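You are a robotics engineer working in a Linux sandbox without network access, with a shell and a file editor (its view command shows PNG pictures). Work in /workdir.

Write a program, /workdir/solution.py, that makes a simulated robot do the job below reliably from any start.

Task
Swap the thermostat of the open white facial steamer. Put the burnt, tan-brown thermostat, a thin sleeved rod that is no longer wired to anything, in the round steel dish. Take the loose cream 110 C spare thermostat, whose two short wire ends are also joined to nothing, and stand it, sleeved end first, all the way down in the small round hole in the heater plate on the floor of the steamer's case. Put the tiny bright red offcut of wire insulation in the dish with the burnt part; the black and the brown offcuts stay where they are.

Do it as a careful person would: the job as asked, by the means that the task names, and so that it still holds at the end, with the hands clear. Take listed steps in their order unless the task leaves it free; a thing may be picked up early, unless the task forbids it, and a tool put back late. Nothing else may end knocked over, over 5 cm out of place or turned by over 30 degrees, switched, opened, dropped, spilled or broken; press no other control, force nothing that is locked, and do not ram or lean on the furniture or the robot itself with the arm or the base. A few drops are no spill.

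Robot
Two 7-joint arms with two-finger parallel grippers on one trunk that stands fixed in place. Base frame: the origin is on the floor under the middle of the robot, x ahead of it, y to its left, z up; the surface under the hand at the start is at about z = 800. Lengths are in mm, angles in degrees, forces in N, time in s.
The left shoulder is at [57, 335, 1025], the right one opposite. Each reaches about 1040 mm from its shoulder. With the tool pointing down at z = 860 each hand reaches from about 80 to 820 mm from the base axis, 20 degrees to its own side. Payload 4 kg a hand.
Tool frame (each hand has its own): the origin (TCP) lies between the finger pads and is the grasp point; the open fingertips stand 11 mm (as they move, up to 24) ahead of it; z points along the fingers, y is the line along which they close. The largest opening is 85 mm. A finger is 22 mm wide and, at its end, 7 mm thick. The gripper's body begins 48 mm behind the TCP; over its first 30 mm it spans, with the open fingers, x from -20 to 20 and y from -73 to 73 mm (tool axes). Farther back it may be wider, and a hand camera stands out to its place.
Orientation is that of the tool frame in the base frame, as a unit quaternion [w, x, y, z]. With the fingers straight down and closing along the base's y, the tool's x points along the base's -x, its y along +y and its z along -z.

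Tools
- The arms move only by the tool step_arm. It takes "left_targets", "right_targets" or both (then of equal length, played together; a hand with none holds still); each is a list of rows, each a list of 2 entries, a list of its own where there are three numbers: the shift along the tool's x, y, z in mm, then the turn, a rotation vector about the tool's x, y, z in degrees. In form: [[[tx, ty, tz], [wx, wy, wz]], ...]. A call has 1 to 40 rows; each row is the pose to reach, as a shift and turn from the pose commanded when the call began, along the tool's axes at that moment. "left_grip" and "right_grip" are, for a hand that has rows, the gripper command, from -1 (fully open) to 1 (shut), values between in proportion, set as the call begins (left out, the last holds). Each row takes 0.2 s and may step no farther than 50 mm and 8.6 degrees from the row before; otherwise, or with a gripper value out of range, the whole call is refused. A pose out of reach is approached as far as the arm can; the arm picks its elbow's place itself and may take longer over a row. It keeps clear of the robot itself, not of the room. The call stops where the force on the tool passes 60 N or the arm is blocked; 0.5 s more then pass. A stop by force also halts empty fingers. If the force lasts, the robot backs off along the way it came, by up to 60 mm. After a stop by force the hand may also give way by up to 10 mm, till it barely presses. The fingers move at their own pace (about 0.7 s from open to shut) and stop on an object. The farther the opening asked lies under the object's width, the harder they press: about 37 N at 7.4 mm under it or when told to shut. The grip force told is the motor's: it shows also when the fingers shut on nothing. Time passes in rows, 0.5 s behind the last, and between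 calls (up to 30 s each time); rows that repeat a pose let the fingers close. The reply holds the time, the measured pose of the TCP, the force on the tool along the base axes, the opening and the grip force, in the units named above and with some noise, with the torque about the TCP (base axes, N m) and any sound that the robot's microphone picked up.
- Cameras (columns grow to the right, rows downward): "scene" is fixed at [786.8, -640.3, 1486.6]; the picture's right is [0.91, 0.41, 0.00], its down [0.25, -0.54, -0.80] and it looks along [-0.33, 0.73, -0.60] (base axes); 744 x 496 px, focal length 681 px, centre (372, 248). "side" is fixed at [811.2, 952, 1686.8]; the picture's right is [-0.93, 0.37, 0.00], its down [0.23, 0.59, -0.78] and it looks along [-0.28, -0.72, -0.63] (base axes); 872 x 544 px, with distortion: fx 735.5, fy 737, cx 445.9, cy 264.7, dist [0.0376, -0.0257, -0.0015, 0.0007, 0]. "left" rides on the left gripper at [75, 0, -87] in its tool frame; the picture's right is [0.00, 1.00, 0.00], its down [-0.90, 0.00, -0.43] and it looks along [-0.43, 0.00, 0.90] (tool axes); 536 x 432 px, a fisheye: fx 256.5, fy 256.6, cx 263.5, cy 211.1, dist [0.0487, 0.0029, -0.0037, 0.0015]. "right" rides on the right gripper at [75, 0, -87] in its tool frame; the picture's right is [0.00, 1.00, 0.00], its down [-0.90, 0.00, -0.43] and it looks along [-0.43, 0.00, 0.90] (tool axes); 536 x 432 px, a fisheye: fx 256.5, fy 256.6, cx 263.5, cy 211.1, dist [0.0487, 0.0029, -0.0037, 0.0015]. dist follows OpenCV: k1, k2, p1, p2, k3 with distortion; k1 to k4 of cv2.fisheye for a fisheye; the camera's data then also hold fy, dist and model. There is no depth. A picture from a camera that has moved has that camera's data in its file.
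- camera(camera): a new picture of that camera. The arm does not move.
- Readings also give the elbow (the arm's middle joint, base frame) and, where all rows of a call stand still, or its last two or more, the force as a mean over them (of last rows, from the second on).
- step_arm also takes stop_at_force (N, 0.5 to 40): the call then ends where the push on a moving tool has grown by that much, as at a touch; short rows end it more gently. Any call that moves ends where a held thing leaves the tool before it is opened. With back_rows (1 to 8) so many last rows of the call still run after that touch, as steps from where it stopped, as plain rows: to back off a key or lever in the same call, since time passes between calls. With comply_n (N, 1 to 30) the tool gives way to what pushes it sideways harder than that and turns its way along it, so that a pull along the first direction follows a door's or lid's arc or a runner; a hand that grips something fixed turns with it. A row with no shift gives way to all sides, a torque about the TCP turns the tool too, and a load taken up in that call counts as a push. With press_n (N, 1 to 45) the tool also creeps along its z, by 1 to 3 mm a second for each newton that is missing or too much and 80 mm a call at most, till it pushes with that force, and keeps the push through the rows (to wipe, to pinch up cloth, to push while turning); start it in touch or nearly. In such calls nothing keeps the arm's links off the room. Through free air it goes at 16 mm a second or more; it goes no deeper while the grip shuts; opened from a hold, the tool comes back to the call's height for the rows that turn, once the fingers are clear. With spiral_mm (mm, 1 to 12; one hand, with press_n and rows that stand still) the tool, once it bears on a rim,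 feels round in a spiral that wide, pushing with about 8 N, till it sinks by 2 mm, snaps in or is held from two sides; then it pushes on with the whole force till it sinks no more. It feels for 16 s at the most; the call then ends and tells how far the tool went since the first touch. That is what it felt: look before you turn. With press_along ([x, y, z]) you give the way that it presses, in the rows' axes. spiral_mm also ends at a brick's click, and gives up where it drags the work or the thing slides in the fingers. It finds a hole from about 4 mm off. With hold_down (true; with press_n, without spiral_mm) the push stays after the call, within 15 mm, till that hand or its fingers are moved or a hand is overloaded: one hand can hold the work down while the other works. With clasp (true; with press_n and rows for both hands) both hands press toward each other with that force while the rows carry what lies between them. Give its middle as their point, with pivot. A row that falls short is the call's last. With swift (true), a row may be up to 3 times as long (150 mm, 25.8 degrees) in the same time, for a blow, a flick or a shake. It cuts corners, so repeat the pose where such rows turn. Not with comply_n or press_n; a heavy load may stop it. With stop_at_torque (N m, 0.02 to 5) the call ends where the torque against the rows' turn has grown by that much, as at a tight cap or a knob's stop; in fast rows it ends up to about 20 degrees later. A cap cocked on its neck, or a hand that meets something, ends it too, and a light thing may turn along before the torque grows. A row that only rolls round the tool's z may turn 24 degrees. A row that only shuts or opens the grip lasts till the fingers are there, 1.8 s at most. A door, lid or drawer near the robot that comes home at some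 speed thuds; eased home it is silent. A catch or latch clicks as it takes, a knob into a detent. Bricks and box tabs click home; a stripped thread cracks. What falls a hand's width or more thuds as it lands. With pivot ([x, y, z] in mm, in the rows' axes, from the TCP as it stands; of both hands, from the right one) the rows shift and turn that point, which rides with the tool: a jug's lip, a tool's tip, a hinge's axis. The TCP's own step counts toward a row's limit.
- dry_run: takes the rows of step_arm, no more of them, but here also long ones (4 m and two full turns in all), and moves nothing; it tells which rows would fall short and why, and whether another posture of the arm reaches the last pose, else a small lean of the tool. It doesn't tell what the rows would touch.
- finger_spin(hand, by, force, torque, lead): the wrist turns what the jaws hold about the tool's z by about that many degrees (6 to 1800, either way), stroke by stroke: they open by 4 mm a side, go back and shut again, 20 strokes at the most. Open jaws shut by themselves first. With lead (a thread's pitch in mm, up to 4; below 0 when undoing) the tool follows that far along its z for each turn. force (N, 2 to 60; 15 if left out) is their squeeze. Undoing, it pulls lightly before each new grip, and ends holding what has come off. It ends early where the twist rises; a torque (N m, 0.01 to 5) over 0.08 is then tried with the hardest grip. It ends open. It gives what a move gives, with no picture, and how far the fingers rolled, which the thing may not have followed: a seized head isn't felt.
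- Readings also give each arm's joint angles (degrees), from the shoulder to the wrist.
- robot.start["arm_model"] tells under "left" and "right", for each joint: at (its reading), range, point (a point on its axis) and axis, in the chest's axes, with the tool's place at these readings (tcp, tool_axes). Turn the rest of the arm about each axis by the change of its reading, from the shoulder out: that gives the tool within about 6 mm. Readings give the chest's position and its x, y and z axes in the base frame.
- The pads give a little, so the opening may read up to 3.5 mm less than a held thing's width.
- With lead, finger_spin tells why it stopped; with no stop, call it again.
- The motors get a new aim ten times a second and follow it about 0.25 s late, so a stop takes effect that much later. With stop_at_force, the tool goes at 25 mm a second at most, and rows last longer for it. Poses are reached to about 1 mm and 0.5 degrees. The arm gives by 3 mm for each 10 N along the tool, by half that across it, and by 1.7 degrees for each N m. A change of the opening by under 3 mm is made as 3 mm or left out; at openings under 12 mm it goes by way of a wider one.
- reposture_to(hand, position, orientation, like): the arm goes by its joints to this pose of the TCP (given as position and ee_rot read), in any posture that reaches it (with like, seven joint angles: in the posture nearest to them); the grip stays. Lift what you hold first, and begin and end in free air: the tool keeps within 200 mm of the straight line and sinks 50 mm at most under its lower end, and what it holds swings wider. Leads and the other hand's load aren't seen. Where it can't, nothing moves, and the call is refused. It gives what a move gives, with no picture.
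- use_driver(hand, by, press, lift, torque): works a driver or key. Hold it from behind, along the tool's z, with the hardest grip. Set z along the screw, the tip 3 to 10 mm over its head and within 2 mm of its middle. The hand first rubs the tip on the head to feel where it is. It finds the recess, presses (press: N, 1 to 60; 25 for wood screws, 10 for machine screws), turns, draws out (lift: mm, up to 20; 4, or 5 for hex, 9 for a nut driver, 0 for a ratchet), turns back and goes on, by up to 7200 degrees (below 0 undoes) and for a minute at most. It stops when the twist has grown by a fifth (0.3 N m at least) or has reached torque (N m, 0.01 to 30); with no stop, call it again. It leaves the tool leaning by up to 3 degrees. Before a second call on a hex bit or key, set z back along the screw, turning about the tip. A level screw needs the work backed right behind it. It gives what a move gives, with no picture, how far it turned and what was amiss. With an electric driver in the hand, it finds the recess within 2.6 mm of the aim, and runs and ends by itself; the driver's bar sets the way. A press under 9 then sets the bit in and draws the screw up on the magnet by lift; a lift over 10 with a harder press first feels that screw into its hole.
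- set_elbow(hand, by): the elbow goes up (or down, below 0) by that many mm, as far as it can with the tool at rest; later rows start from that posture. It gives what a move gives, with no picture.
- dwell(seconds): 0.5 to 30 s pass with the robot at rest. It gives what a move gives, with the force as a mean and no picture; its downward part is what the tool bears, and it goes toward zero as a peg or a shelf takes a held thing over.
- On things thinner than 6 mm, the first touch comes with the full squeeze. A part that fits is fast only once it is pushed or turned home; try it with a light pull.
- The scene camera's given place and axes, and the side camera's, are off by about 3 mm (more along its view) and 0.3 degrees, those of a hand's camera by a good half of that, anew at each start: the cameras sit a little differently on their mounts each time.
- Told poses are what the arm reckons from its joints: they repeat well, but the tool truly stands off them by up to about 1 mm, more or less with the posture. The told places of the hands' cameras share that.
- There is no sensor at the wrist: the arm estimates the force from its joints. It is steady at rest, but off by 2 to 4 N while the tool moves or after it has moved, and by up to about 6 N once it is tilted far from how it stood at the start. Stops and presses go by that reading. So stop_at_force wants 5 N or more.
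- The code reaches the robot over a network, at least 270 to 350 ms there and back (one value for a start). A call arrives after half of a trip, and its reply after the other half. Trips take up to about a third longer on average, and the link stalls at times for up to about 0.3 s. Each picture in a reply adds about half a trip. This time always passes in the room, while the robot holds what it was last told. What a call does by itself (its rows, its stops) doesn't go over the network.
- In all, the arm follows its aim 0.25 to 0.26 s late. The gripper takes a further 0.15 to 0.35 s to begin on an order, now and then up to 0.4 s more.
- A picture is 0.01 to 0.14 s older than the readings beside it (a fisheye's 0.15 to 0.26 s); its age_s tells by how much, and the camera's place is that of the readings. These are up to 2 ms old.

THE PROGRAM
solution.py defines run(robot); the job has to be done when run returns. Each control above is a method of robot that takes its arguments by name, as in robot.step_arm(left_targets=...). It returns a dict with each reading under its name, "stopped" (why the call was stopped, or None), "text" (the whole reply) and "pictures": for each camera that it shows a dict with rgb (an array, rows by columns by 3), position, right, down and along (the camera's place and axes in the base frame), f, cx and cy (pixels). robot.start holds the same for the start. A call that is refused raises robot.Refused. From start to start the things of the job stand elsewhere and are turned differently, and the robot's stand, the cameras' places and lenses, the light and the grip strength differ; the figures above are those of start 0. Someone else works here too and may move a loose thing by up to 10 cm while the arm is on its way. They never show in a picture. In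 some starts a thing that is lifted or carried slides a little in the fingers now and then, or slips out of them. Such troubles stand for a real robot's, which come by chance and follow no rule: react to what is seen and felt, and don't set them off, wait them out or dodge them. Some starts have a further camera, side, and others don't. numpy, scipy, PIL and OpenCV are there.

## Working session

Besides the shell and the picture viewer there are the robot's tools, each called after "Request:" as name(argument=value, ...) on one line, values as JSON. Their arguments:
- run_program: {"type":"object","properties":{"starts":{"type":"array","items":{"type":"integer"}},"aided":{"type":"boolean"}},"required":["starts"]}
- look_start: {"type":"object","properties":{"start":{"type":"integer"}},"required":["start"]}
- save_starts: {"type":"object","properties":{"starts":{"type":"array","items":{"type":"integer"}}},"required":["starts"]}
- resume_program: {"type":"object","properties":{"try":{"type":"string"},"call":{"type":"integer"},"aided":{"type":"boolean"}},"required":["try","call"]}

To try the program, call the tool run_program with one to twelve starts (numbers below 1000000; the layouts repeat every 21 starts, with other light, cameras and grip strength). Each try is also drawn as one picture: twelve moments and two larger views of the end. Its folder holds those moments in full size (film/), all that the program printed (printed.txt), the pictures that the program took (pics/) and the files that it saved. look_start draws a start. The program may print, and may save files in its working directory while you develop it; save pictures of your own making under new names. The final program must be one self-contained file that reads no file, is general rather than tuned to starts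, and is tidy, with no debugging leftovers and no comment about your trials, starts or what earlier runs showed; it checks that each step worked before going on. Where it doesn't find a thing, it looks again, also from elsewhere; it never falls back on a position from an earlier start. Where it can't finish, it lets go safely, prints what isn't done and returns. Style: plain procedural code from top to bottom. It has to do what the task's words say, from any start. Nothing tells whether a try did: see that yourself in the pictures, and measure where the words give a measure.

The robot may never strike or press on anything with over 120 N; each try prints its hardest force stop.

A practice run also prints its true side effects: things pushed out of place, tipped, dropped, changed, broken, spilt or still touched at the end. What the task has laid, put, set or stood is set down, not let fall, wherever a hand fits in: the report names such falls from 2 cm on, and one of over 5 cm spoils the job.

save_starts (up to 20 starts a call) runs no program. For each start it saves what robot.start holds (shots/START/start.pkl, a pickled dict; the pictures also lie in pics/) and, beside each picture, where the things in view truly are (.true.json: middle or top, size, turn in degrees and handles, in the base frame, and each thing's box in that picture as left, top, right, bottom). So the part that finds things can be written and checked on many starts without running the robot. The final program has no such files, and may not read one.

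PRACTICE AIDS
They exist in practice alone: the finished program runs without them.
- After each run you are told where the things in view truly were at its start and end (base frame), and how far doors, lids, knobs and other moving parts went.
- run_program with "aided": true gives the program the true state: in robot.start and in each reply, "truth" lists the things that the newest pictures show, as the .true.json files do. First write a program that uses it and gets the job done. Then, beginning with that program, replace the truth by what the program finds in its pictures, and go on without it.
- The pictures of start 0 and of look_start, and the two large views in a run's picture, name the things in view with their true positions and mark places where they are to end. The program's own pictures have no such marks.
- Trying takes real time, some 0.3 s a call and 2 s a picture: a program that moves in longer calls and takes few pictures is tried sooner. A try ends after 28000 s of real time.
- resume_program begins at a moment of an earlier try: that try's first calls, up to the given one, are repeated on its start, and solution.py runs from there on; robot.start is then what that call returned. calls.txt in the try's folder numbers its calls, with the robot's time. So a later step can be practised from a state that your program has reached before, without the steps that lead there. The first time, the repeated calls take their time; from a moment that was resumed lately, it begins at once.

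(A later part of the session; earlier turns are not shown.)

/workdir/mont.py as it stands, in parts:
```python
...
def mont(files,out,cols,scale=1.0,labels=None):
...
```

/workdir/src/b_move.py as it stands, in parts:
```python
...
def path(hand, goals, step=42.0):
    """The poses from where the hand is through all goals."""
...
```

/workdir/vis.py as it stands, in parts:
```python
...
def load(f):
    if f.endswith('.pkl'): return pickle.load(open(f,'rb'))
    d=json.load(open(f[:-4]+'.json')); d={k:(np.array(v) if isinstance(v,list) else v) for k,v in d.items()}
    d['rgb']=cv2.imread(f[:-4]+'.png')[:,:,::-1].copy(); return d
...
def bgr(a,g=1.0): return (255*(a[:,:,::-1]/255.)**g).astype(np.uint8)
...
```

```bash
cd /workdir && cat src/a_head.py src/b_move.py src/c_cam.py
```

```text
"""Swap the thermostat of the facial steamer.

Lengths are in mm, angles in degrees, places in the base frame.
"""
import cv2
import numpy as np
from scipy.optimize import minimize
from scipy.spatial.transform import Rotation

UP = np.array([0.0, 0.0, 1.0])
TABLE = 800.0

# The hand, in its tool frame.
FINGERTIP = 24.0
CAMERA_AT = np.array([75.0, 0.0, -87.0])
CAMERA_TILT = 25.55
JAWS_READY = 24.0
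HAND_BULK = np.array(
    [(x, y, z) for z, xs, ys in (
        (22, (-11, 11), (-19, 0, 19)), (-15, (-14, 14), (-36, 0, 36)),
        (-42, (-20, 20), (-52, 0, 52)), (-68, (-20, 20), (-68, -34, 0, 34, 68)),
        (-86, (-56, -28, 66, 90), (-20, 20)), (-112, (-56, 98), (-20, 20)),
        (-140, (-40, 0, 40, 78), (-46, 0, 46)), (-190, (-45, 45), (-45, 45)),
        (-250, (-45, 45), (-45, 45)))
     for x in xs for y in ys], float)

# The steamer, in its own frame: x runs from the control panel to the far wall, y to the round end.
RIM_HALF = [(0, -109), (80, -109), (86, -107), (87.5, -101), (56.5, 70), (51, 84), (41, 96),
            (28, 104), (14, 108.5), (0, 110)]
RIM = np.array(RIM_HALF + [(-x, y) for x, y in RIM_HALF[-2:0:-1]], float)
RIM_HEIGHT = 145.0
PANEL = np.array([(-110, -45), (-50, -45), (-50, 62), (-110, 62)], float)
NOZZLE = np.array([(-22, -290), (22, -290), (22, -105), (-22, -105)], float)
HOLE_AT = np.array([28.0, 17.0])
HOLE_HEIGHT, HOLE_DEPTH, HOLE_RADIUS = 52.0, 33.0, 5.0

DISH_RADIUS, DISH_HEIGHT = 74.0, 42.0

# A thermostat from its tip: metal cap, sleeve, two wire ends.
CAP, SLEEVE, WIRES, ROD_RADIUS = 6.5, 34.0, 21.5, 3.5
INSERT_LEAN = 15.0

state = {}


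class Unfinished(Exception):
    """A step that could not be done."""


# ---------------------------------------------------------------- geometry

def unit(v):
    return np.asarray(v, float) / np.linalg.norm(v)


def level(azimuth):
    """The level unit vector with this azimuth."""
    return np.array([np.cos(np.radians(azimuth)), np.sin(np.radians(azimuth)), 0.0])


def azimuth_of(v):
    return float(np.degrees(np.arctan2(v[1], v[0])))


def wrap(angle):
    return (angle + 180.0) % 360.0 - 180.0


def turn(vector):
    return Rotation.from_rotvec(vector, degrees=True).as_matrix()


def turn_between(a, b):
    """The rotation vector of the shortest turn from direction a to direction b."""
    axis = np.cross(a, b)
    sine = np.linalg.norm(axis)
    return axis / max(sine, 1e-9) * np.degrees(np.arctan2(sine, np.dot(a, b)))


def frame(heading, lean=0.0, toward=None):
    """Tool axes: the camera's side faces `heading`, the fingers lean from plumb `toward`."""
    upright = np.column_stack([level(heading), level(heading - 90), -UP])
    return turn(lean * level((heading if toward is None else toward) - 90)) @ upright


def on_steamer(xy):
    """Base coordinates of points given in the steamer's frame."""
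    x, y, yaw = state["steamer"]
    return np.asarray(xy, float) @ turn(yaw * UP)[:2, :2].T + (x, y)


# ---------------------------------------------------------------- reach and clearance

def measure_arms(start):
    chest, axes = np.array(start["chest position"]), np.array(start["chest axes"])
    for hand, model in start["arm_model"].items():
        joints = np.array(model["point"])
        state[hand].update(
            shoulder=chest + np.array([*joints[0, :2], joints[1, 2]]) @ axes,
            upper=np.linalg.norm(joints[3] - joints[1]),
            fore=np.linalg.norm(joints[5] - joints[3]),
            wrist=np.linalg.norm(np.array(model["tcp"]) - joints[5]),
            roll_sign=-1.0 if np.dot(model["axis"][6], model["tool_axes"][2]) > 0 else 1.0)


def to_wrist(hand, position, axes):
    return position - state[hand]["wrist"] * axes[:, 2] - state[hand]["shoulder"]


def swing_and_heading(hand, position, axes, roll=0.0):
    """Splits tool axes into a lean and a heading, the latter unwound as the last joint is."""
    swing = turn_between(-UP, axes[:, 2])
    near = azimuth_of(to_wrist(hand, position, axes)) + roll
    return swing, near + wrap(azimuth_of(turn(-swing) @ axes[:, 0]) - near)


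def reaches(hand, position, axes):
    """Whether the arm holds this pose with all its joints well off their ends."""
    upper, fore = state[hand]["upper"], state[hand]["fore"]
    span = to_wrist(hand, position, axes)
    length, bearing = np.linalg.norm(span), azimuth_of(span)
    if not 275 < length < upper + fore - 8:
        return False
    slope = np.arcsin(span[2] / length) - np.arccos(
        (fore ** 2 + length ** 2 - upper ** 2) / (2 * fore * length))
    forearm = np.cos(slope) * level(bearing) + np.sin(slope) * UP
    heading = swing_and_heading(hand, position, axes)[1]
    return forearm @ axes[:, 2] > np.cos(np.radians(110)) and abs(heading - bearing) < 140


def outside(points, outline):
    """How far each point lies outside a convex outline, seen from above."""
    edges = np.roll(outline, -1, 0) - outline
    normals = edges[:, ::-1] * (1, -1) / np.linalg.norm(edges, axis=1)[:, None]
    return (points[:, :2] @ normals.T - (outline * normals).sum(1)).max(1)


def clearance(hand, position, axes, with_dish=True):
    """The least gap between the hand, with what it holds, and the steamer or the dish."""
    points = position + np.vstack([HAND_BULK, *state[hand]["load"]]) @ axes.T
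    height = points[:, 2] - TABLE
    gaps = [np.full(len(points), 100.0)]
    if "steamer" in state:
        taper = np.clip(RIM_HEIGHT - 15 - height, 0, 100) * 0.15
        gaps += [np.maximum(outside(points, on_steamer(RIM)) + taper, height - RIM_HEIGHT),
                 np.maximum(outside(points, on_steamer(PANEL)), np.abs(height - 88) - 36),
                 np.maximum(outside(points, on_steamer(NOZZLE)), np.abs(height - 85) - 45)]
    if with_dish and "dish" in state:
        radius = np.linalg.norm(points[:, :2] - state["dish"], axis=1)
        gaps.append(np.maximum(radius - DISH_RADIUS, height - DISH_HEIGHT))
    return np.min(gaps)


def leaned_to_reach(hand, position, axes):
    """The given axes, leaned along the arm by as little as brings the position within reach."""
    across = level(azimuth_of(position - state[hand]["shoulder"]) - 90)
    for lean in sorted(range(-30, 56, 3), key=abs):
        if reaches(hand, position, turn(lean * across) @ axes):
            return turn(lean * across) @ axes
    return None


# ---------------------------------------------------------------- moving

def pose(hand):
    w, x, y, z = state["reading"][hand + "_ee_rot"]
    return (np.array(state["reading"][hand + "_position"], float),
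            Rotation.from_quat([x, y, z, w]).as_matrix())


def opening(hand):
    return state["reading"][hand + "_opening"]


def command(**arguments):
    """One step_arm call; tells whether it ran to its end."""
    state["reading"] = state["robot"].step_arm(**arguments)
    return not state["reading"]["stopped"]


def grip_value(width):
    return float(np.clip(1 - 2 * width / 85, -1, 1))


def set_jaws(hand, width):
    command(**{hand + "_targets": [[[0, 0, 0], [0, 0, 0]]], hand + "_grip": grip_value(width)})


def line(hand, start, goal, step=42.0, roll=0.0):
    """Evenly spaced poses after start up to goal, turning the way that the wrist can."""
    swing0, heading0 = swing_and_heading(hand, *start, roll)
    swing1, heading1 = swing_and_heading(hand, *goal)
    angle = np.linalg.norm(swing1 - swing0) + abs(heading1 - heading0)
    count = int(np.ceil(max(np.linalg.norm(goal[0] - start[0]) / step, angle / 7.8, 1)))
    return [(start[0] + t * (goal[0] - start[0]),
             turn(swing0 + t * (swing1 - swing0)) @ frame(heading0 + t * (heading1 - heading0)))
            for t in np.arange(1, count + 1) / count]


def path(hand, goals, step=42.0):
    """The poses from where the hand is through all goals."""
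    start, poses = pose(hand), []
    roll = state[hand]["roll_sign"] * state["reading"][hand + "_joint angles"][6]
    for goal in goals:
        poses += line(hand, start, goal, step, roll)
        start, roll = goal, 0.0
    return poses


def play(paths, jaws=None, touch=None):
    """Runs a path for one hand or for both; tells whether nothing stopped it."""
    count = max(len(poses) for poses in paths.values()) + 1
    chunk = int(np.ceil(count / np.ceil(count / 21)))
    for first in range(0, count, chunk):
        arguments = {} if touch is None else {"stop_at_force": touch}
        for hand, poses in paths.items():
            position, axes = pose(hand)
            padded = poses + poses[-1:] * (count - len(poses))
            arguments[hand + "_targets"] = [
                [(axes.T @ (p - position)).tolist(),
                 Rotation.from_matrix(axes.T @ r).as_rotvec(degrees=True).tolist()]
                for p, r in padded[first:first + chunk]]
            if jaws is not None:
                arguments[hand + "_grip"] = grip_value(jaws)
        if not command(**arguments):
            return False
    return True


def arrived(hand, position, axes):
    now, now_axes = pose(hand)
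    return (np.linalg.norm(now - position) < 4
            and Rotation.from_matrix(now_axes.T @ axes).magnitude() < np.radians(3))


def move(hand, position, axes, step=42.0, jaws=None, touch=None):
    """Moves straight to a pose; tells whether the hand got there."""
    done = play({hand: path(hand, [(position, axes)], step)}, jaws, touch)
    return done and arrived(hand, position, axes)


def raised(hand, position, axes, height):
    """The pose above this one with fingertips and load at least that high over the table."""
    hang = max([FINGERTIP] + [-(axes @ point)[2] for point in state[hand]["load"]])
    above = np.array([*position[:2], max(position[2], TABLE + height + hang)])
    leaned = leaned_to_reach(hand, above, axes)
    return above, axes if leaned is None else leaned


def route(hand, position, axes):
    """The lowest way to a pose that passes over the clutter and clears steamer and dish."""
    ends = min(clearance(hand, *pose(hand)), clearance(hand, position, axes))
    for height in (62, 100, 140, 175, 215):
        lifted, over = raised(hand, *pose(hand), height), raised(hand, position, axes, height)
        goals = [lifted] if lifted[0][2] > pose(hand)[0][2] + 2 else []
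        goals += [over] if over[0][2] > position[2] + 2 else []
        goals.append((position, axes))
        if min(clearance(hand, *p) for p in path(hand, goals, 15)) > min(18, ends - 3):
            break
    return path(hand, goals)


def make_room(hand, position, axes):
    """Sends the other hand home if it is near the way of this one."""
    other = "left" if hand == "right" else "right"
    near, near_axes = pose(other)
    body = np.array([near - d * near_axes[:, 2] for d in (0, 150, 300)])
    for p, r in path(hand, [(position, axes)]):
        if min(np.linalg.norm(body - (p - d * r[:, 2]), axis=1).min() for d in (0, 150, 300)) < 260:
            play({other: route(other, *home(other))})
            return


def travel(hand, position, axes, jaws=None):
    """Goes to a pose by a free way; tells whether the hand got there."""
    make_room(hand, position, axes)
    return play({hand: route(hand, position, axes)}, jaws) and arrived(hand, position, axes)


def home(hand):
    side = np.sign(state[hand]["shoulder"][1])
    return np.array([470.0, 500.0 * side, TABLE + 260]), frame(0)


# ---------------------------------------------------------------- cameras

def prepared(picture, camera):
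    """A picture with its axes as a matrix; a hand's picture also gets the tool's pose."""
    view = dict(picture, name=camera, position=np.array(picture["position"], float),
                axes=np.array([picture["right"], picture["down"], picture["along"]], float))
    if camera in ("left", "right"):
        sine, cosine = np.sin(np.radians(CAMERA_TILT)), np.cos(np.radians(CAMERA_TILT))
        tool = view["axes"].T @ np.array([[0, 1, 0], [-cosine, 0, -sine], [-sine, 0, cosine]])
        view.update(tool=tool, tcp=view["position"] - tool @ CAMERA_AT, jaws=opening(camera))
        view["position"] = view["position"] + tool @ state[camera]["mount"]
    return view


def look(camera):
    return prepared(state["robot"].camera(camera=camera)["pictures"][camera], camera)


def project(view, points):
    """Pixels of points; those behind the camera fall outside the picture."""
    x, y, z = np.moveaxis((points - view["position"]) @ view["axes"].T, -1, 0)
    if view.get("model") == "fisheye":
        radius = np.hypot(x, y) + 1e-9
        angle = np.arctan2(radius, z)
        scale = angle * np.polyval([*view["dist"][::-1], 1], np.minimum(angle, 1.4) ** 2) / radius
        x, y = x * scale, y * scale
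    else:
        x, y = x / np.maximum(z, 1), y / np.maximum(z, 1)
        if "dist" in view:
            k1, k2, p1, p2, k3 = view["dist"]
            r2 = np.minimum(x * x + y * y, 1.0)
            gain = np.polyval([k3, k2, k1, 1], r2)
            x, y = (x * gain + 2 * p1 * x * y + p2 * (r2 + 2 * x * x),
                    y * gain + p1 * (r2 + 2 * y * y) + 2 * p2 * x * y)
    return np.stack([view["cx"] + view["f"] * x, view["cy"] + view.get("fy", view["f"]) * y], -1)


def view_pose(hand, target, distance, heading=None):
    """A pose in reach from which the hand's camera looks down at the target."""
    bearing = azimuth_of(target - state[hand]["shoulder"])
    for extra in range(0, 241, 30):
        for lean in (CAMERA_TILT, 15, 35, 5, 45, -5, 55):
            axes = frame(bearing if heading is None else heading, lean)
            sight = frame(bearing if heading is None else heading, lean - CAMERA_TILT)[:, 2]
            position = target - (distance + extra) * sight - axes @ CAMERA_AT
            if reaches(hand, position, axes) and clearance(hand, position, axes) > 14:
                return position, axes
    return None
```

```bash
cd /workdir && cat src/collect.py src/dev.py vis.py mont.py t2.py
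```

```text
def true_rod(name):
    t=TRUTH[name]; return np.array(t['centre'],float), level(t['yaw']+90)
def grasp_axes(hand,point,headings):
    for lean in (0,4,8,12,16,20,25):
        for h in headings:
            for sg in (1,-1):
                R=frame(h,sg*lean); p=point-R[:,2]*FINGERTIP
                if reaches(hand,p,R) and reaches(hand,p+15*UP,R) and clearance(hand,p,R)>5: return R
def peek(hand,target,dist,tag,heading=None,jaws=None):
    v=view_pose(hand,np.array(target,float),dist,heading)
    if v is None: print('no view',tag); return
    travel(hand,*v,jaws=jaws); state['tag']=tag; return look(hand)
def pick(hand,name,off,both):
    for attempt in range(3):
        c,w=true_rod(name)
        point=c+w*off; az=azimuth_of(w)
        R=grasp_axes(hand,point,[az,az+180] if both else [az+180])
        p=point-R[:,2]*FINGERTIP
        travel(hand,*raised(hand,p,R,62),jaws=JAWS_READY); state['tag']='hover '+name; look(hand)
        c2,w2=true_rod(name)
        if np.linalg.norm(c2-c)>2: print('MOVED',name,c,c2,TRUTH[name]['yaw']); continue
        move(hand,p+UP*12,R); state['tag']='low '+name; look(hand)
        c2,w2=true_rod(name)
        if np.linalg.norm(c2-c)>2: print('MOVED late',name,c,c2,TRUTH[name]['yaw']); continue
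        move(hand,p-UP*10,R,step=2,touch=6)
        move(hand,pose(hand)[0]+UP*(-2 if 'offcut' in name else 0.3),R); set_jaws(hand,0)
        p,R=pose(hand)
        move(hand,*raised(hand,p,R,62)); state['tag']='held '+name; look(hand)
        if opening(hand)>1: return R,R.T@(c-p),R.T@w
def show(hand,name):
    t=TRUTH[name]; p,R=pose(hand); print('   in hand',name,(R.T@(np.array(t['centre'])-p)).round(1),t['yaw'],t['tilt'])
def place(hand,name,R,side):
    d=np.array(TRUTH['steel parts dish']['centre'],float); d[2]=TABLE+18
    lean=np.degrees(np.arcsin(R[2,0])); show(hand,name)
    for h in (0,30,-30,60,-60,90,-90):
        R=frame(h,lean); p=d+level(h+90)*20*side-R[:,2]*FINGERTIP
        if reaches(hand,p,R) and reaches(hand,p+60*UP,R): break
    travel(hand,p+UP*70,R); state['tag']='over dish '+name; look(hand); show(hand,name)
    d2=np.array(TRUTH['steel parts dish']['centre'],float); d2[2]=d[2]
    if np.linalg.norm(d2-d)>2: print('MOVED dish',d,d2); p=p+d2-d; state['dish']=d2[:2]; travel(hand,p+UP*70,R)
    move(hand,p+UP*8,R); move(hand,p-UP*12,R,step=2,touch=6); set_jaws(hand,JAWS_READY)
    move(hand,p+UP*70,R); state['tag']='placed '+name; look(hand)
    peek(hand,d2,230,'dish after '+name)
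def run(robot):
    state.update(robot=robot,reading=robot.start,left={'mount':np.zeros(3),'load':[]},right={'mount':np.zeros(3),'load':[]})
    measure_arms(robot.start)
    play({'left':path('left',[(np.array([580,250,1090.]),frame(0,25))]),'right':path('right',[(np.array([580,-180,1090.]),frame(0,25))])})
    state['tag']='survey'; look('left'); look('right')
    k=TRUTH['heat knob']['centre']; state['steamer']=(k[0]+100,k[1]+17,0); state['dish']=np.array(TRUTH['steel parts dish']['centre'][:2])
    hole=np.array([*on_steamer(HOLE_AT),852])
    peek('left',[*on_steamer([65,447]),800],200,'decoy',jaws=JAWS_READY)
    for o in ((15,-35),(30,5),(15,40)):
        R=frame(0,CAMERA_TILT); travel('right',hole+[*o,245]-R@CAMERA_AT,R,jaws=JAWS_READY); state['tag']='hole'; look('right')
    peek('right',[*on_steamer([-200,-50]),800],260,'near')
    R,c,w=pick('left','burnt thermostat',10,True); place('left','burnt thermostat',R,1)
    R,c,w=pick('left','spare thermostat',18,False); show('left','spare thermostat')
    D=unit([0,1,-1]); RL=np.column_stack([-D,np.cross(unit([0,-1,-1]),-D),unit([0,-1,-1])])
    RL=RL@turn(turn_between(w,[-1,0,0])); T=np.array([440,-60,900.]); tipL=c+w*31
    travel('left',T-RL@tipL,RL); state['tag']='offer'; look('left'); show('left','spare thermostat')
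    RR=turn(turn_between(-UP,D))@frame(0,INSERT_LEAN); pR=T-D*52-RR[:,2]*FINGERTIP
    play({'right':route('right',pR-D*120,RR)},jaws=JAWS_READY)
    move('right',pR-D*35,RR); state['tag']='before pass'; look('right')
    move('right',pR,RR,step=5,touch=8); set_jaws('right',0); set_jaws('left',JAWS_READY)
    pL,RL=pose('left'); pR,RR=pose('right'); tipR=RR.T@(pL+RL@tipL-pR)
    move('left',pL-RL[:,2]*30+D*15,RL); state['tag']='passed'; look('left'); show('right','spare thermostat'); look('right')
    print('expect',tipR-31*RR.T@D)
    move('left',pL-RL[:,2]*130+D*40,RL); play({'left':route('left',*home('left'))})
    state['right']['load']=[tipR]; R=frame(10,30); travel('right',hole+[10,4,115]-R@tipR,R); state['tag']='above'; look('right'); show('right','spare thermostat'); state['right']['load']=[]
    R=frame(10,INSERT_LEAN); move('right',hole+[6,3,45]-R@tipR,R); state['tag']='aim'; look('right'); show('right','spare thermostat')
    move('right',hole+[9,5,40]-R@tipR,R); move('right',hole+[9,5,12]-R@tipR,R,step=8); 
    move('right',hole+[0,0,5]-R@tipR,R,step=8); state['tag']='aim3'; look('right')
    move('right',hole+[0,0,-36]-R@tipR,R,step=1.5,touch=6) if 0 else move('right',hole+[0,0,-29]-R@tipR,R,step=1.5,touch=6); state['tag']='in'; look('right'); show('right','spare thermostat'); print(TRUTH['red wire splice'])
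    set_jaws('right',12); move('right',pose('right')[0]+UP*50,R,step=8)
    for o in ((15,-35),(30,5),(15,40)):
        R=frame(0,CAMERA_TILT); move('right',hole+[*o,245]-R@CAMERA_AT,R); state['tag']='seated'; look('right')
    print(TRUTH['spare thermostat'],TRUTH['red wire splice'])
    if 'insulation offcut' not in TRUTH: peek('left',[*on_steamer([-200,0]),800],200,'x')
    R,c,w=pick('left','insulation offcut',0,True); place('left','insulation offcut',R,-1)


# ================= development wrapper =================
import pickle as _pk, traceback as _tb
_run=run
TRUTH={}
LOG=[]
class _Proxy:
    def __init__(s,r): s.r=r; s.start=r.start; s.Refused=r.Refused; s.n=0; s.note(r.start)
    def note(s,r):
        for t in r.get('truth') or []:
            o=TRUTH.get(t['name'])
            TRUTH[t['name']]=t
    def __getattr__(s,k):
        f=getattr(s.r,k)
        def g(**a):
            who='<'.join(x.name for x in _tb.extract_stack()[-2::-1] if x.name not in('command','play','g','run','_run','<module>','_run_code','_run_module_as_main'))[:70]
            r=f(**a); s.n+=1; s.note(r)
            if k=='camera':
                c=a['camera']; d=dict(r['pictures'][c]); rgb=d.pop('rgb')
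                LOG.append(dict(n=s.n,camera=c,pic=d,who=who,truth=r.get('truth'),known=dict(TRUTH),reading={x:y for x,y in state['reading'].items() if x not in('pictures','truth','arm_model')},tag=state.get('tag')))
                print(f'[{s.n}] cam {c} {who}')
            else:
                hs=[h for h in('left','right') if h+'_targets' in a] or [a.get('hand','right')]
                ex=[l[:150] for l in r['text'].split('\n') if not any(l.startswith(x) for x in('time','left_','right_','chest','left joints allow','right joints allow'))]
                print(f"[{s.n}] t={r.get('time')} {who}",*[f"{h[0].upper()}{r.get(h+'_position')} o={r.get(h+'_opening')} F={r.get(h+'_ft_force')}" for h in hs],ex or '')
            return r
        return g
def run(robot):
    try: _run(_Proxy(robot))
    finally:
        _pk.dump(dict(log=LOG,start={k:v for k,v in robot.start.items()}),open('log.pkl','wb'))
import numpy as np, cv2, pickle, json
from mont import mont
def load(f):
    if f.endswith('.pkl'): return pickle.load(open(f,'rb'))
    d=json.load(open(f[:-4]+'.json')); d={k:(np.array(v) if isinstance(v,list) else v) for k,v in d.items()}
    d['rgb']=cv2.imread(f[:-4]+'.png')[:,:,::-1].copy(); return d
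def axes(p): return np.array([p['right'],p['down'],p['along']],float)
def proj(p,X):
    X=np.asarray(X,float); c=(X-p['position'])@axes(p).T
    x,y,z=c[...,0],c[...,1],c[...,2]
    fy=p.get('fy',p['f'])
    if p.get('model')=='fisheye':
        r=np.hypot(x,y)+1e-9; t=np.arctan2(r,z); k=p['dist']; t2=t*t
        s=t*(1+t2*(k[0]+t2*(k[1]+t2*(k[2]+t2*k[3]))))/r
        return np.stack([p['cx']+p['f']*x*s,p['cy']+fy*y*s],-1)
    x=x/z;y=y/z
    if p.get('model')=='radial':
        k1,k2,p1,p2,k3=p['dist']; r2=x*x+y*y; g=1+r2*(k1+r2*(k2+r2*k3))
        x,y=x*g+2*p1*x*y+p2*(r2+2*x*x),y*g+p1*(r2+2*y*y)+2*p2*x*y
    return np.stack([p['cx']+p['f']*x,p['cy']+fy*y],-1)
def ray(p,uv):
    uv=np.asarray(uv,float); x=(uv[...,0]-p['cx'])/p['f']; y=(uv[...,1]-p['cy'])/p.get('fy',p['f'])
    if p.get('model')=='fisheye':
        d=np.hypot(x,y)+1e-9; t=d.copy(); k=p['dist']
        for _ in range(12):
            t2=t*t; t=d/(1+t2*(k[0]+t2*(k[1]+t2*(k[2]+t2*k[3]))))
        c=np.stack([x/d*np.sin(t),y/d*np.sin(t),np.cos(t)],-1)
    else:
        if p.get('model')=='radial':
            k1,k2,p1,p2,k3=p['dist'];x0,y0=x,y
            for _ in range(8):
                r2=x*x+y*y; g=1+r2*(k1+r2*(k2+r2*k3))
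                x,y=(x0-2*p1*x*y-p2*(r2+2*x*x))/g,(y0-p1*(r2+2*y*y)-2*p2*x*y)/g
        c=np.stack([x,y,np.ones_like(x)],-1); c/=np.linalg.norm(c,axis=-1,keepdims=True)
    return c@axes(p)
def onz(p,uv,z):
    d=ray(p,uv); return p['position']+d*((z-p['position'][2])/d[...,2])[...,None]
def ortho(p,c,half,z,res):
    """top view: image right = +y, image down = +x"""
    g=np.arange(-half,half+1e-6,res)
    X,Y=np.meshgrid(c[0]+g,c[1]+g,indexing='ij')
    uv=proj(p,np.stack([X,Y,np.full_like(X,z)],-1)).astype(np.float32)
    return cv2.remap(p['rgb'],uv[...,0],uv[...,1],cv2.INTER_CUBIC)
def bgr(a,g=1.0): return (255*(a[:,:,::-1]/255.)**g).astype(np.uint8)
def tri(ps,uvs):
    A=np.zeros((3,3));b=np.zeros(3)
    for p,uv in zip(ps,uvs):
        d=ray(p,uv);M=np.eye(3)-np.outer(d,d);A+=M;b+=M@p['position']
    return np.linalg.solve(A,b)
import cv2,numpy as np,sys
def mont(files,out,cols,scale=1.0,labels=None):
    ims=[]
    for i,f in enumerate(files):
        im=cv2.imread(f) if isinstance(f,str) else f
        if scale!=1: im=cv2.resize(im,None,fx=scale,fy=scale,interpolation=cv2.INTER_AREA if scale<1 else cv2.INTER_CUBIC)
        im=im.copy()
        if labels: cv2.putText(im,str(labels[i]),(5,18),0,0.6,(0,255,0),2)
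        ims.append(im)
    h=max(i.shape[0] for i in ims);w=max(i.shape[1] for i in ims)
    rows=(len(ims)+cols-1)//cols
    M=np.zeros((rows*h,cols*w,3),np.uint8)
    for k,im in enumerate(ims):
        M[k//cols*h:k//cols*h+im.shape[0],k%cols*w:k%cols*w+im.shape[1]]=im
    cv2.imwrite(out,M)
from vis import *
from scipy.spatial.transform import Rotation as Rot
def tool(p,h):
    r=p['reading']; q=r[h+'_ee_rot']; return np.array(r[h+'_position']),Rot.from_quat([*q[1:],q[0]]).as_matrix()
def plane(p,o,u,v,ur,vr,res):
    U,V=np.meshgrid(np.arange(*ur,res),np.arange(*vr,res))
    uv=proj(p,o+U[...,None]*u+V[...,None]*v).astype(np.float32)
    im=bgr(cv2.remap(p['rgb'],uv[...,0],uv[...,1],cv2.INTER_CUBIC),0.6).copy()
    st=20 if res>0.25 else 10
    for g in range(ur[0],ur[1],st): x=int((g-ur[0])/res); cv2.line(im,(x,0),(x,6),(0,255,0),1);cv2.putText(im,str(g),(x-10,16),0,0.35,(0,255,0),1)
    for g in range(vr[0],vr[1],st): y=int((g-vr[0])/res); cv2.line(im,(0,y),(6,y),(0,255,0),1);cv2.putText(im,str(g),(8,y+4),0,0.35,(0,255,0),1)
    return im
if __name__=='__main__':
    d='runs/004_start0/'; ims=[]
    p=load(d+'g0.pkl'); o,R=tool(p,'right'); ims.append(plane(p,o,R[:,0],R[:,2],(-120,120),(-220,40),0.5))
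    p=load(d+'g1.pkl'); o,R=tool(p,'right'); ims.append(plane(p,o,R[:,1],R[:,2],(-120,120),(-220,40),0.5))
    p=load('runs/006_start0/h6.pkl'); o,R=tool(p,'left'); ims.append(plane(p,o+R[:,0]*11,R[:,1],R[:,2],(-50,50),(-60,40),0.2))
    p=load('runs/003_start0/b1.pkl'); o,R=tool(p,'right'); ims.append(plane(p,o+R[:,0]*11,R[:,1],R[:,2],(-60,60),(-60,40),0.22))
    p=load('runs/006_start0/h5.pkl'); o,R=tool(p,'right'); ims.append(plane(p,o+R[:,0]*11,R[:,1],R[:,2],(-50,50),(-60,40),0.2))
    p=load('runs/006_start0/p1.pkl'); o,R=tool(p,'left'); ims.append(plane(p,o+R[:,0]*11,R[:,1],R[:,2],(-50,50),(-60,40),0.2))
    mont(ims,'v/a.png',3)
```

```bash
cd /workdir && cut -c1-220 runs/010_start1/printed.txt | sed -n 20,110p; ls runs/010_start1 runs/010_start1/pics | head -80
```

```text
[20] t=30.5 move<pick L[777.2, 219.9, 829.3] o=24.4 F=[0.2, 1.6, 0.3] 
[21] t=32.1 set_jaws<pick L[777.3, 220.0, 829.7] o=6.7 F=[0.5, 1.3, 1.2] 
[22] t=33.5 move<pick L[777.1, 219.4, 886.2] o=6.7 F=[1.9, 0.4, 0.1] 
[23] cam left look<pick
   in hand burnt thermostat [-9.5  0.4 20.6] -90.0 90
[24] t=37.0 make_room<travel<place R[470.2, -500.9, 1060.0] o=24.4 F=[-0.2, 1.0, -0.6] 
[25] t=40.5 travel<place L[353.4, 49.7, 909.9] o=6.7 F=[1.4, 0.1, 0.3] 
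[26] cam left look<place
   in hand burnt thermostat [-8.8 -0.4 20.3] -90.0 90
[27] t=42.4 move<place L[354.5, 49.7, 850.2] o=6.7 F=[1.8, 0.8, 1.6] 
[28] t=45.2 move<place L[355.1, 48.8, 838.6] o=6.7 F=[1.4, 0.7, 1.3] ["stopped in row 10 (left hand): the force on the tool changed by as much as was asked; the commanded pose now lies on the row's line, as far along as 
[29] t=46.6 set_jaws<place L[355.2, 48.8, 838.5] o=23.9 F=[1.4, 0.5, 1.6] 
[30] t=48.0 move<place L[354.6, 49.6, 912.1] o=23.9 F=[1.0, -0.7, -1.4] 
[31] cam left look<place
[32] t=51.3 travel<peek<place L[334.6, 50.1, 937.4] o=23.9 F=[0.2, 1.3, -0.3] 
[33] cam left look<peek<place
[34] t=54.9 travel<pick L[480.0, -163.0, 885.1] o=23.9 F=[0.0, 0.7, -0.2] 
[35] cam left look<pick
[36] t=56.8 move<pick L[479.5, -162.8, 841.0] o=23.9 F=[0.0, 0.7, 0.4] 
[37] cam left look<pick
[38] t=60.6 move<pick L[480.4, -162.6, 824.0] o=23.9 F=[-0.1, 0.9, 1.3] ["stopped in row 13 (left hand): the force on the tool changed by as much as was asked; the commanded pose now lies on the row's line, as far along 
[39] t=61.8 move<pick L[480.4, -162.9, 824.0] o=23.9 F=[0.1, 0.3, 0.6] 
[40] t=63.5 set_jaws<pick L[480.6, -162.9, 824.2] o=6.7 F=[1.2, 0.3, 0.4] 
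[41] t=64.9 move<pick L[479.6, -162.5, 885.6] o=6.7 F=[0.6, 0.9, 0.3] 
[42] cam left look<pick
   in hand spare thermostat [18.5  0.5 20.6] 0.0 90
[43] t=67.6 travel L[440.4, -55.2, 923.7] o=6.7 F=[-0.2, 1.2, -1.0] 
[44] cam left look
   in hand spare thermostat [18.4  0.5 20.9] 0.0 45
[45] t=70.8  R[433.5, -198.7, 1037.6] o=24.4 F=[0.4, -0.2, 1.1] 
[46] t=72.4 move R[433.5, -137.8, 978.2] o=24.4 F=[0.3, 0.2, 1.5] 
[47] cam right look
[48] t=75.5 move R[434.1, -112.9, 952.9] o=24.4 F=[1.8, 0.9, 2.1] 
[49] t=76.9 set_jaws R[434.3, -113.6, 952.7] o=1.3 F=[2.7, -1.9, 2.2] 
[50] t=79.4 set_jaws L[440.5, -53.6, 925.3] o=23.9 F=[0.3, 3.1, -1.2] 
[51] t=80.6 move L[440.1, -23.6, 934.3] o=23.9 F=[0.3, 1.7, -1.3] 
[52] cam left look
   in hand spare thermostat [-5.5 -1.4 43.3] 0.0 45
[53] cam right look
expect [-5.51419459 -1.52439671 43.71763522]
[54] t=83.3 move L[440.1, 67.5, 988.3] o=23.9 F=[0.7, 0.9, -0.9] 
[55] t=88.0  L[469.5, 500.8, 1058.3] o=23.9 F=[0.4, 0.6, 0.5] 
[56] t=91.2 travel R[708.2, -40.7, 1038.4] o=1.3 F=[1.1, 0.8, 3.4] 
[57] cam right look
   in hand spare thermostat [-7.6  1.2 44.6] 10.0 15
[58] t=93.3 move R[723.3, -39.7, 970.8] o=1.3 F=[-1.2, 1.2, 3.5] 
[59] cam right look
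   in hand spare thermostat [-7.2  1.2 44.5] 10.0 0
[60] t=95.0 move R[726.6, -37.4, 966.9] o=1.3 F=[-1.4, 0.8, 2.1] 
[61] t=96.8 move R[725.5, -38.2, 938.9] o=1.3 F=[0.1, 0.7, 3.4] 
[62] t=98.3 move R[718.3, -42.0, 932.0] o=1.3 F=[-0.1, 1.7, 2.2] 
[63] cam right look
[64] t=101.2 move R[718.0, -42.0, 926.6] o=1.3 F=[-0.7, 0.8, 3.3] ["stopped in row 8 (right hand): the force on the tool changed by as much as was asked; the commanded pose now lies on the row's line, as far along as t"]
[65] cam right look
   in hand spare thermostat [-7.2  1.5 45.3] 10.0 1
{'name': 'red wire splice', 'centre': [705.0, -49.0, 882.0], 'size': [7.0, 4.0, 30.0], 'yaw': 105.0, 'tilt': 90, 'foot_top_z': [880.0, 885.0]}
[66] t=103.2 set_jaws R[718.1, -41.9, 926.5] o=12.0 F=[-0.3, 1.0, 2.6] 
[67] t=105.6 move R[717.5, -42.5, 976.8] o=12.0 F=[0.8, 1.1, 1.8] 
[68] t=107.2 move R[707.6, -75.1, 986.3] o=12.0 F=[1.7, 2.4, 2.9] 
[69] cam right look
[70] t=109.1 move R[723.3, -34.9, 984.8] o=12.0 F=[1.4, -0.5, 2.8] 
[71] cam right look
[72] t=111.0 move R[707.5, 0.7, 987.3] o=12.0 F=[0.3, -0.6, 2.0] 
[73] cam right look
{'name': 'spare thermostat', 'centre': [752.0, -18.0, 847.0], 'size': [7.0, 7.0, 62.0], 'yaw': 29.0, 'tilt': 98, 'foot_top_z': [838.0, 856.0]} {'name': 'red wire splice', 'centre': [705.0, -49.0, 882.0], 'size': [7.0, 4.
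[74] t=115.4 make_room<travel<pick R[468.8, -500.5, 1059.9] o=12.0 F=[0.8, 0.6, 2.4] 
[75] t=118.9 travel<pick L[485.6, 202.0, 964.6] o=23.9 F=[1.0, 1.1, 1.2] 
[76] t=122.1 travel<pick L[500.0, -50.0, 886.6] o=23.9 F=[0.1, 0.7, 0.0] 
[77] cam left look<pick
[78] t=124.0 move<pick L[500.5, -49.6, 838.2] o=23.9 F=[-1.0, 0.5, 0.8] 
[79] cam left look<pick
[80] t=127.6 move<pick L[500.0, -50.1, 823.6] o=23.9 F=[0.1, 0.4, 1.4] ["stopped in row 12 (left hand): the force on the tool changed by as much as was asked; the commanded pose now lies on the row's line, as far along a
[81] t=128.9 move<pick L[500.1, -50.1, 823.6] o=24.4 F=[-0.2, 0.8, 4.1] 
[82] t=130.5 set_jaws<pick L[500.5, -50.4, 823.7] o=3.1 F=[0.0, 0.9, 4.9] 
[83] t=131.9 move<pick L[499.6, -49.8, 884.1] o=3.1 F=[-0.6, 0.5, 0.8] 
[84] cam left look<pick
   in hand insulation offcut [ 0.6 -0.2 22.1] -90.0 90
[85] t=135.8 travel<place L[422.7, -18.7, 899.5] o=3.1 F=[1.3, 0.7, 0.0] 
[86] t=139.1 travel<place L[356.0, 9.4, 911.9] o=3.1 F=[1.8, -0.2, 0.0] 
[87] cam left look<place
   in hand insulation offcut [289.9 453.4 111.7] 110.0 90
[88] t=141.0 move<place L[355.1, 8.5, 850.1] o=3.1 F=[0.6, 0.1, 0.8] 
[89] t=143.8 move<place L[356.9, 8.8, 838.0] o=3.1 F=[0.6, 0.1, 1.4] ["stopped in row 10 (left hand): the force on the tool changed by as much as was asked; the commanded pose now lies on the row's line, as far along as 
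[90] t=145.4 set_jaws<place L[356.8, 8.8, 837.9] o=23.9 F=[0.2, 1.2, 1.4] 
[91] t=146.8 move<place L[355.5, 9.6, 911.7] o=23.9 F=[0.9, 0.2, 0.2] 
[92] cam left look<place
[93] t=150.3 travel<peek<place L[334.1, 50.2, 937.2] o=23.9 F=[0.9, -0.6, 0.0] 
[94] cam left look<peek<place
runs/010_start1:
calls.txt
film
film.png
log.pkl
pics
printed.txt
solution.py

runs/010_start1/pics:
000_left.json
000_left.png
000_right.json
000_right.png
000_scene.json
000_scene.png
000_side.json
000_side.png
004_left.json
004_left.png
005_right.json
005_right.png
007_left.json
007_left.png
010_right.json
010_right.png
012_right.json
012_right.png
014_right.json
014_right.png
017_right.json
017_right.png
019_left.json
019_left.png
021_left.json
021_left.png
027_left.json
027_left.png
031_left.json
031_left.png
038_left.json
038_left.png
040_left.json
040_left.png
043_left.json
043_left.png
045_left.json
045_left.png
051_left.json
051_left.png
054_left.json
054_left.png
057_right.json
057_right.png
064_left.json
064_left.png
065_right.json
065_right.png
070_right.json
070_right.png
073_right.json
073_right.png
077_right.json
077_right.png
080_right.json
080_right.png
085_right.json
085_right.png
087_right.json
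087_right.png
089_right.json
089_right.png
095_left.json
095_left.png
097_left.json
097_left.png
103_left.json
103_left.png
107_left.json
107_left.png
```

View /workdir/start0/pics/000_scene.png

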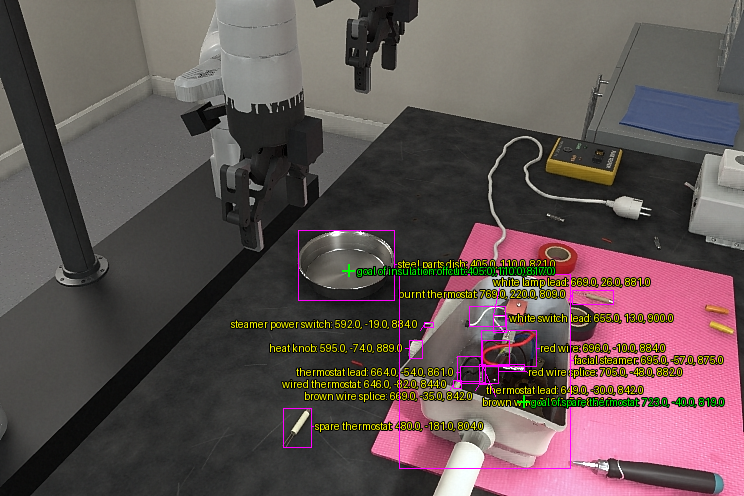

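```bash
cd /workdir && cat > ds.py <<'EOF'
from vis import *
import glob,os
def runlog(d):
    L=pickle.load(open(d+'/log.pkl','rb')); fs=sorted(f for f in glob.glob(d+'/pics/*.png') if not os.path.basename(f).startswith('000'))
    out=[]
    assert len(fs)==len(L['log']),(len(fs),len(L['log']))
    for f,e in zip(fs,L['log']):
        p=dict(e['pic']); p={k:(np.array(v) if isinstance(v,list) else v) for k,v in p.items()}
        p['rgb']=cv2.imread(f)[:,:,::-1].copy(); p.update({k:v for k,v in e.items() if k!='pic'}); p['file']=f
        out.append(p)
    return L['start'],out
EOF
python3 -c "
from ds import *
ims=[];lab=[]
for s in (1,3,5):
    st,L=runlog(f'runs/010_start{s}')
    print([(i,p['tag']) for i,p in enumerate(L)] if s==1 else len(L))
    for p in L:
        if p['tag'] in('survey','decoy'): ims.append(bgr(p['rgb'])); lab.append(f'{s} {p[\"tag\"]}')
mont(ims,'v/a.png',3,1.0,lab)
print({k:v for k,v in L[0].items() if k not in('rgb','truth','known','reading')})
"
```

```text
[(0, 'survey'), (1, 'survey'), (2, 'decoy'), (3, 'hole'), (4, 'hole'), (5, 'hole'), (6, 'near'), (7, 'hover burnt thermostat'), (8, 'low burnt thermostat'), (9, 'held burnt thermostat'), (10, 'over dish burnt thermostat'), (11, 'placed burnt thermostat'), (12, 'dish after burnt thermostat'), (13, 'hover spare thermostat'), (14, 'low spare thermostat'), (15, 'held spare thermostat'), (16, 'offer'), (17, 'before pass'), (18, 'passed'), (19, 'passed'), (20, 'above'), (21, 'aim'), (22, 'aim3'), (23, 'in'), (24, 'seated'), (25, 'seated'), (26, 'seated'), (27, 'hover insulation offcut'), (28, 'low insulation offcut'), (29, 'held insulation offcut'), (30, 'over dish insulation offcut'), (31, 'placed insulation offcut'), (32, 'dish after insulation offcut')]
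36
36
{'position': array([ 612.5,  250.4, 1201.2]), 'right': array([-2.0e-04, -1.0e+00, -3.2e-03]), 'down': array([-9.999e-01,  1.000e-04,  9.600e-03]), 'along': array([-0.0096,  0.0032, -0.9999]), 'f': 256.5, 'cx': 263.5, 'cy': 211.1, 'fy': 256.6, 'dist': array([ 0.0487,  0.0029, -0.0037,  0.0015]), 'model': 'fisheye', 'age_s': 0.199, 'n': 3, 'camera': 'left', 'who': 'look', 'tag': 'survey', 'file': 'runs/010_start5/pics/004_left.png'}
```

View /workdir/v/a.png

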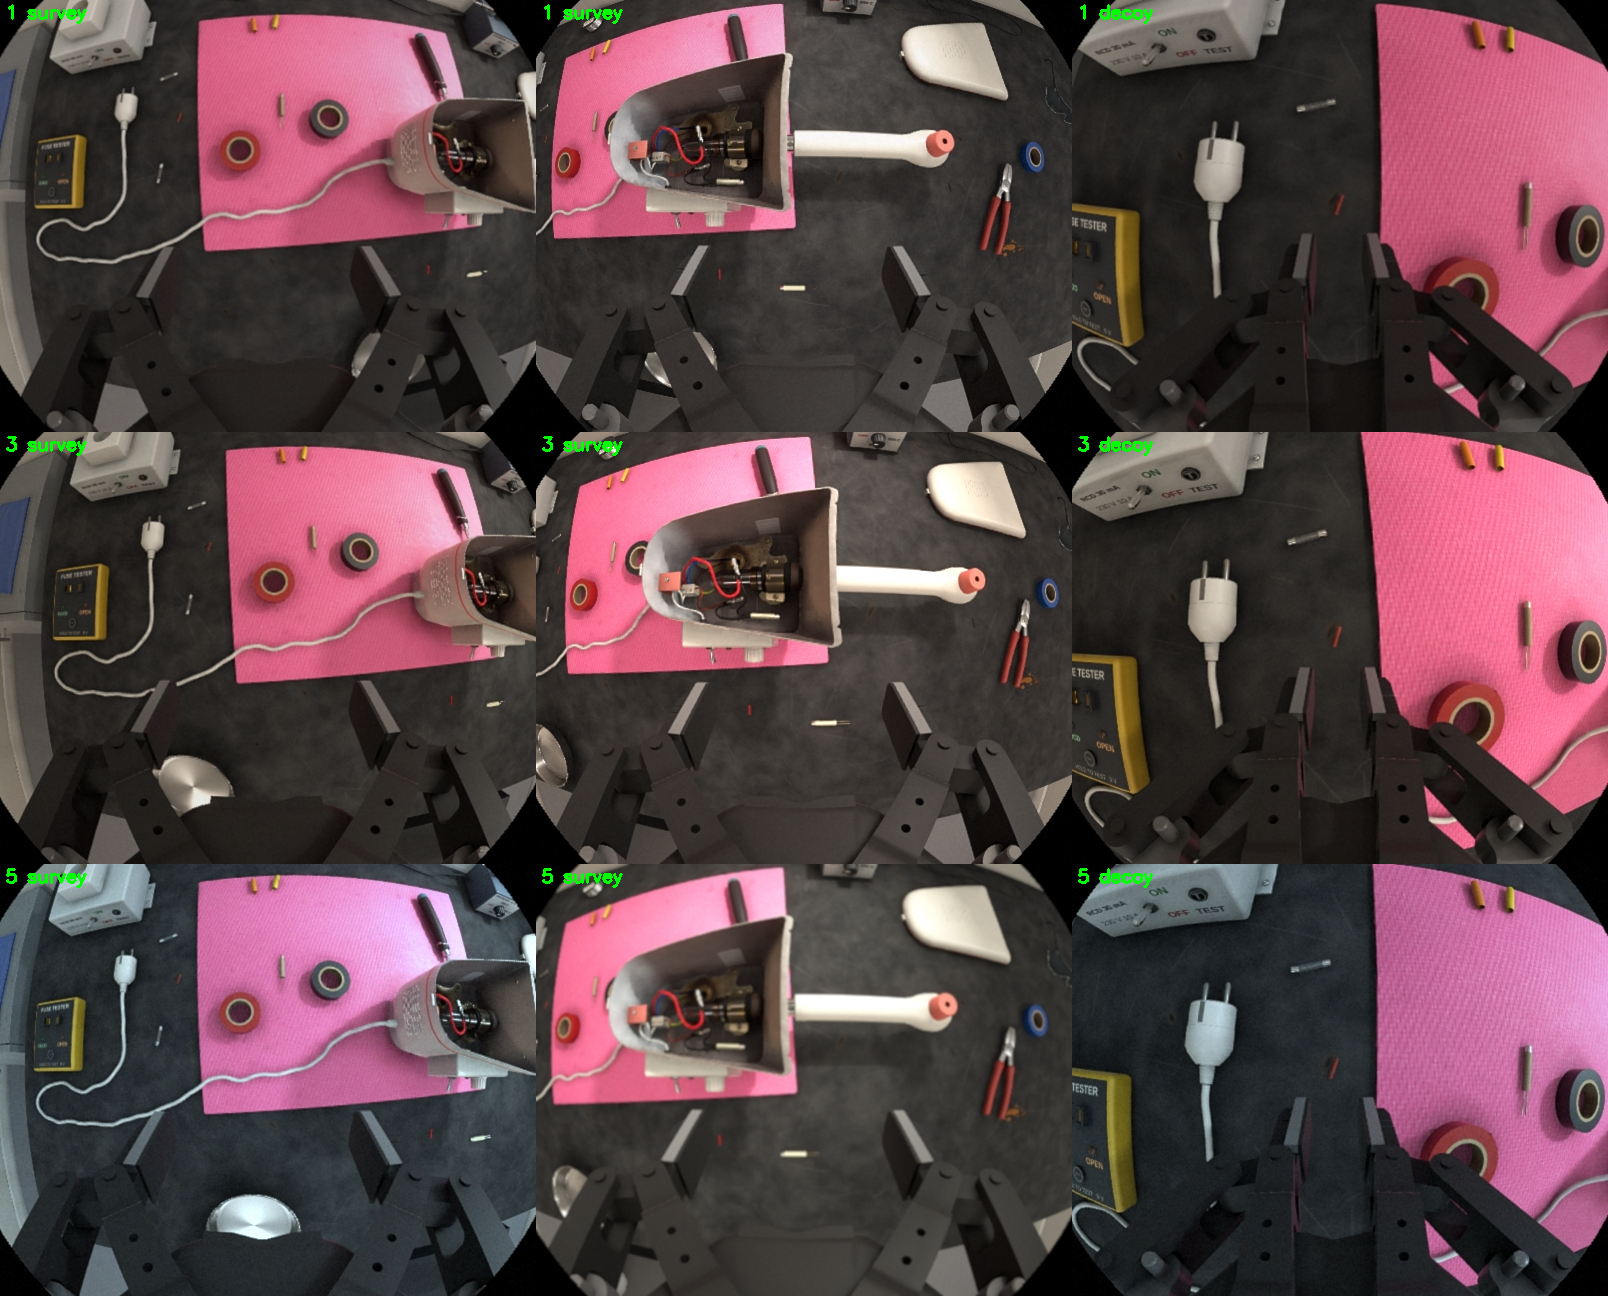

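```bash
cd /workdir && python3 -c "
from ds import *
ims=[];lab=[]
st,L=runlog(f'runs/010_start5')
for i,p in enumerate(L):
    if i in (7,8,9,10,11,12,13,14,15,16,17,18,19,20,21,22,23,25,27,28): ims.append(bgr(p['rgb'],0.75)[40:400,68:468]); lab.append(f'{i} {p[\"tag\"]}')
mont(ims,'v/a.png',5,1.0,lab)
"
```

```text
(no output)
```

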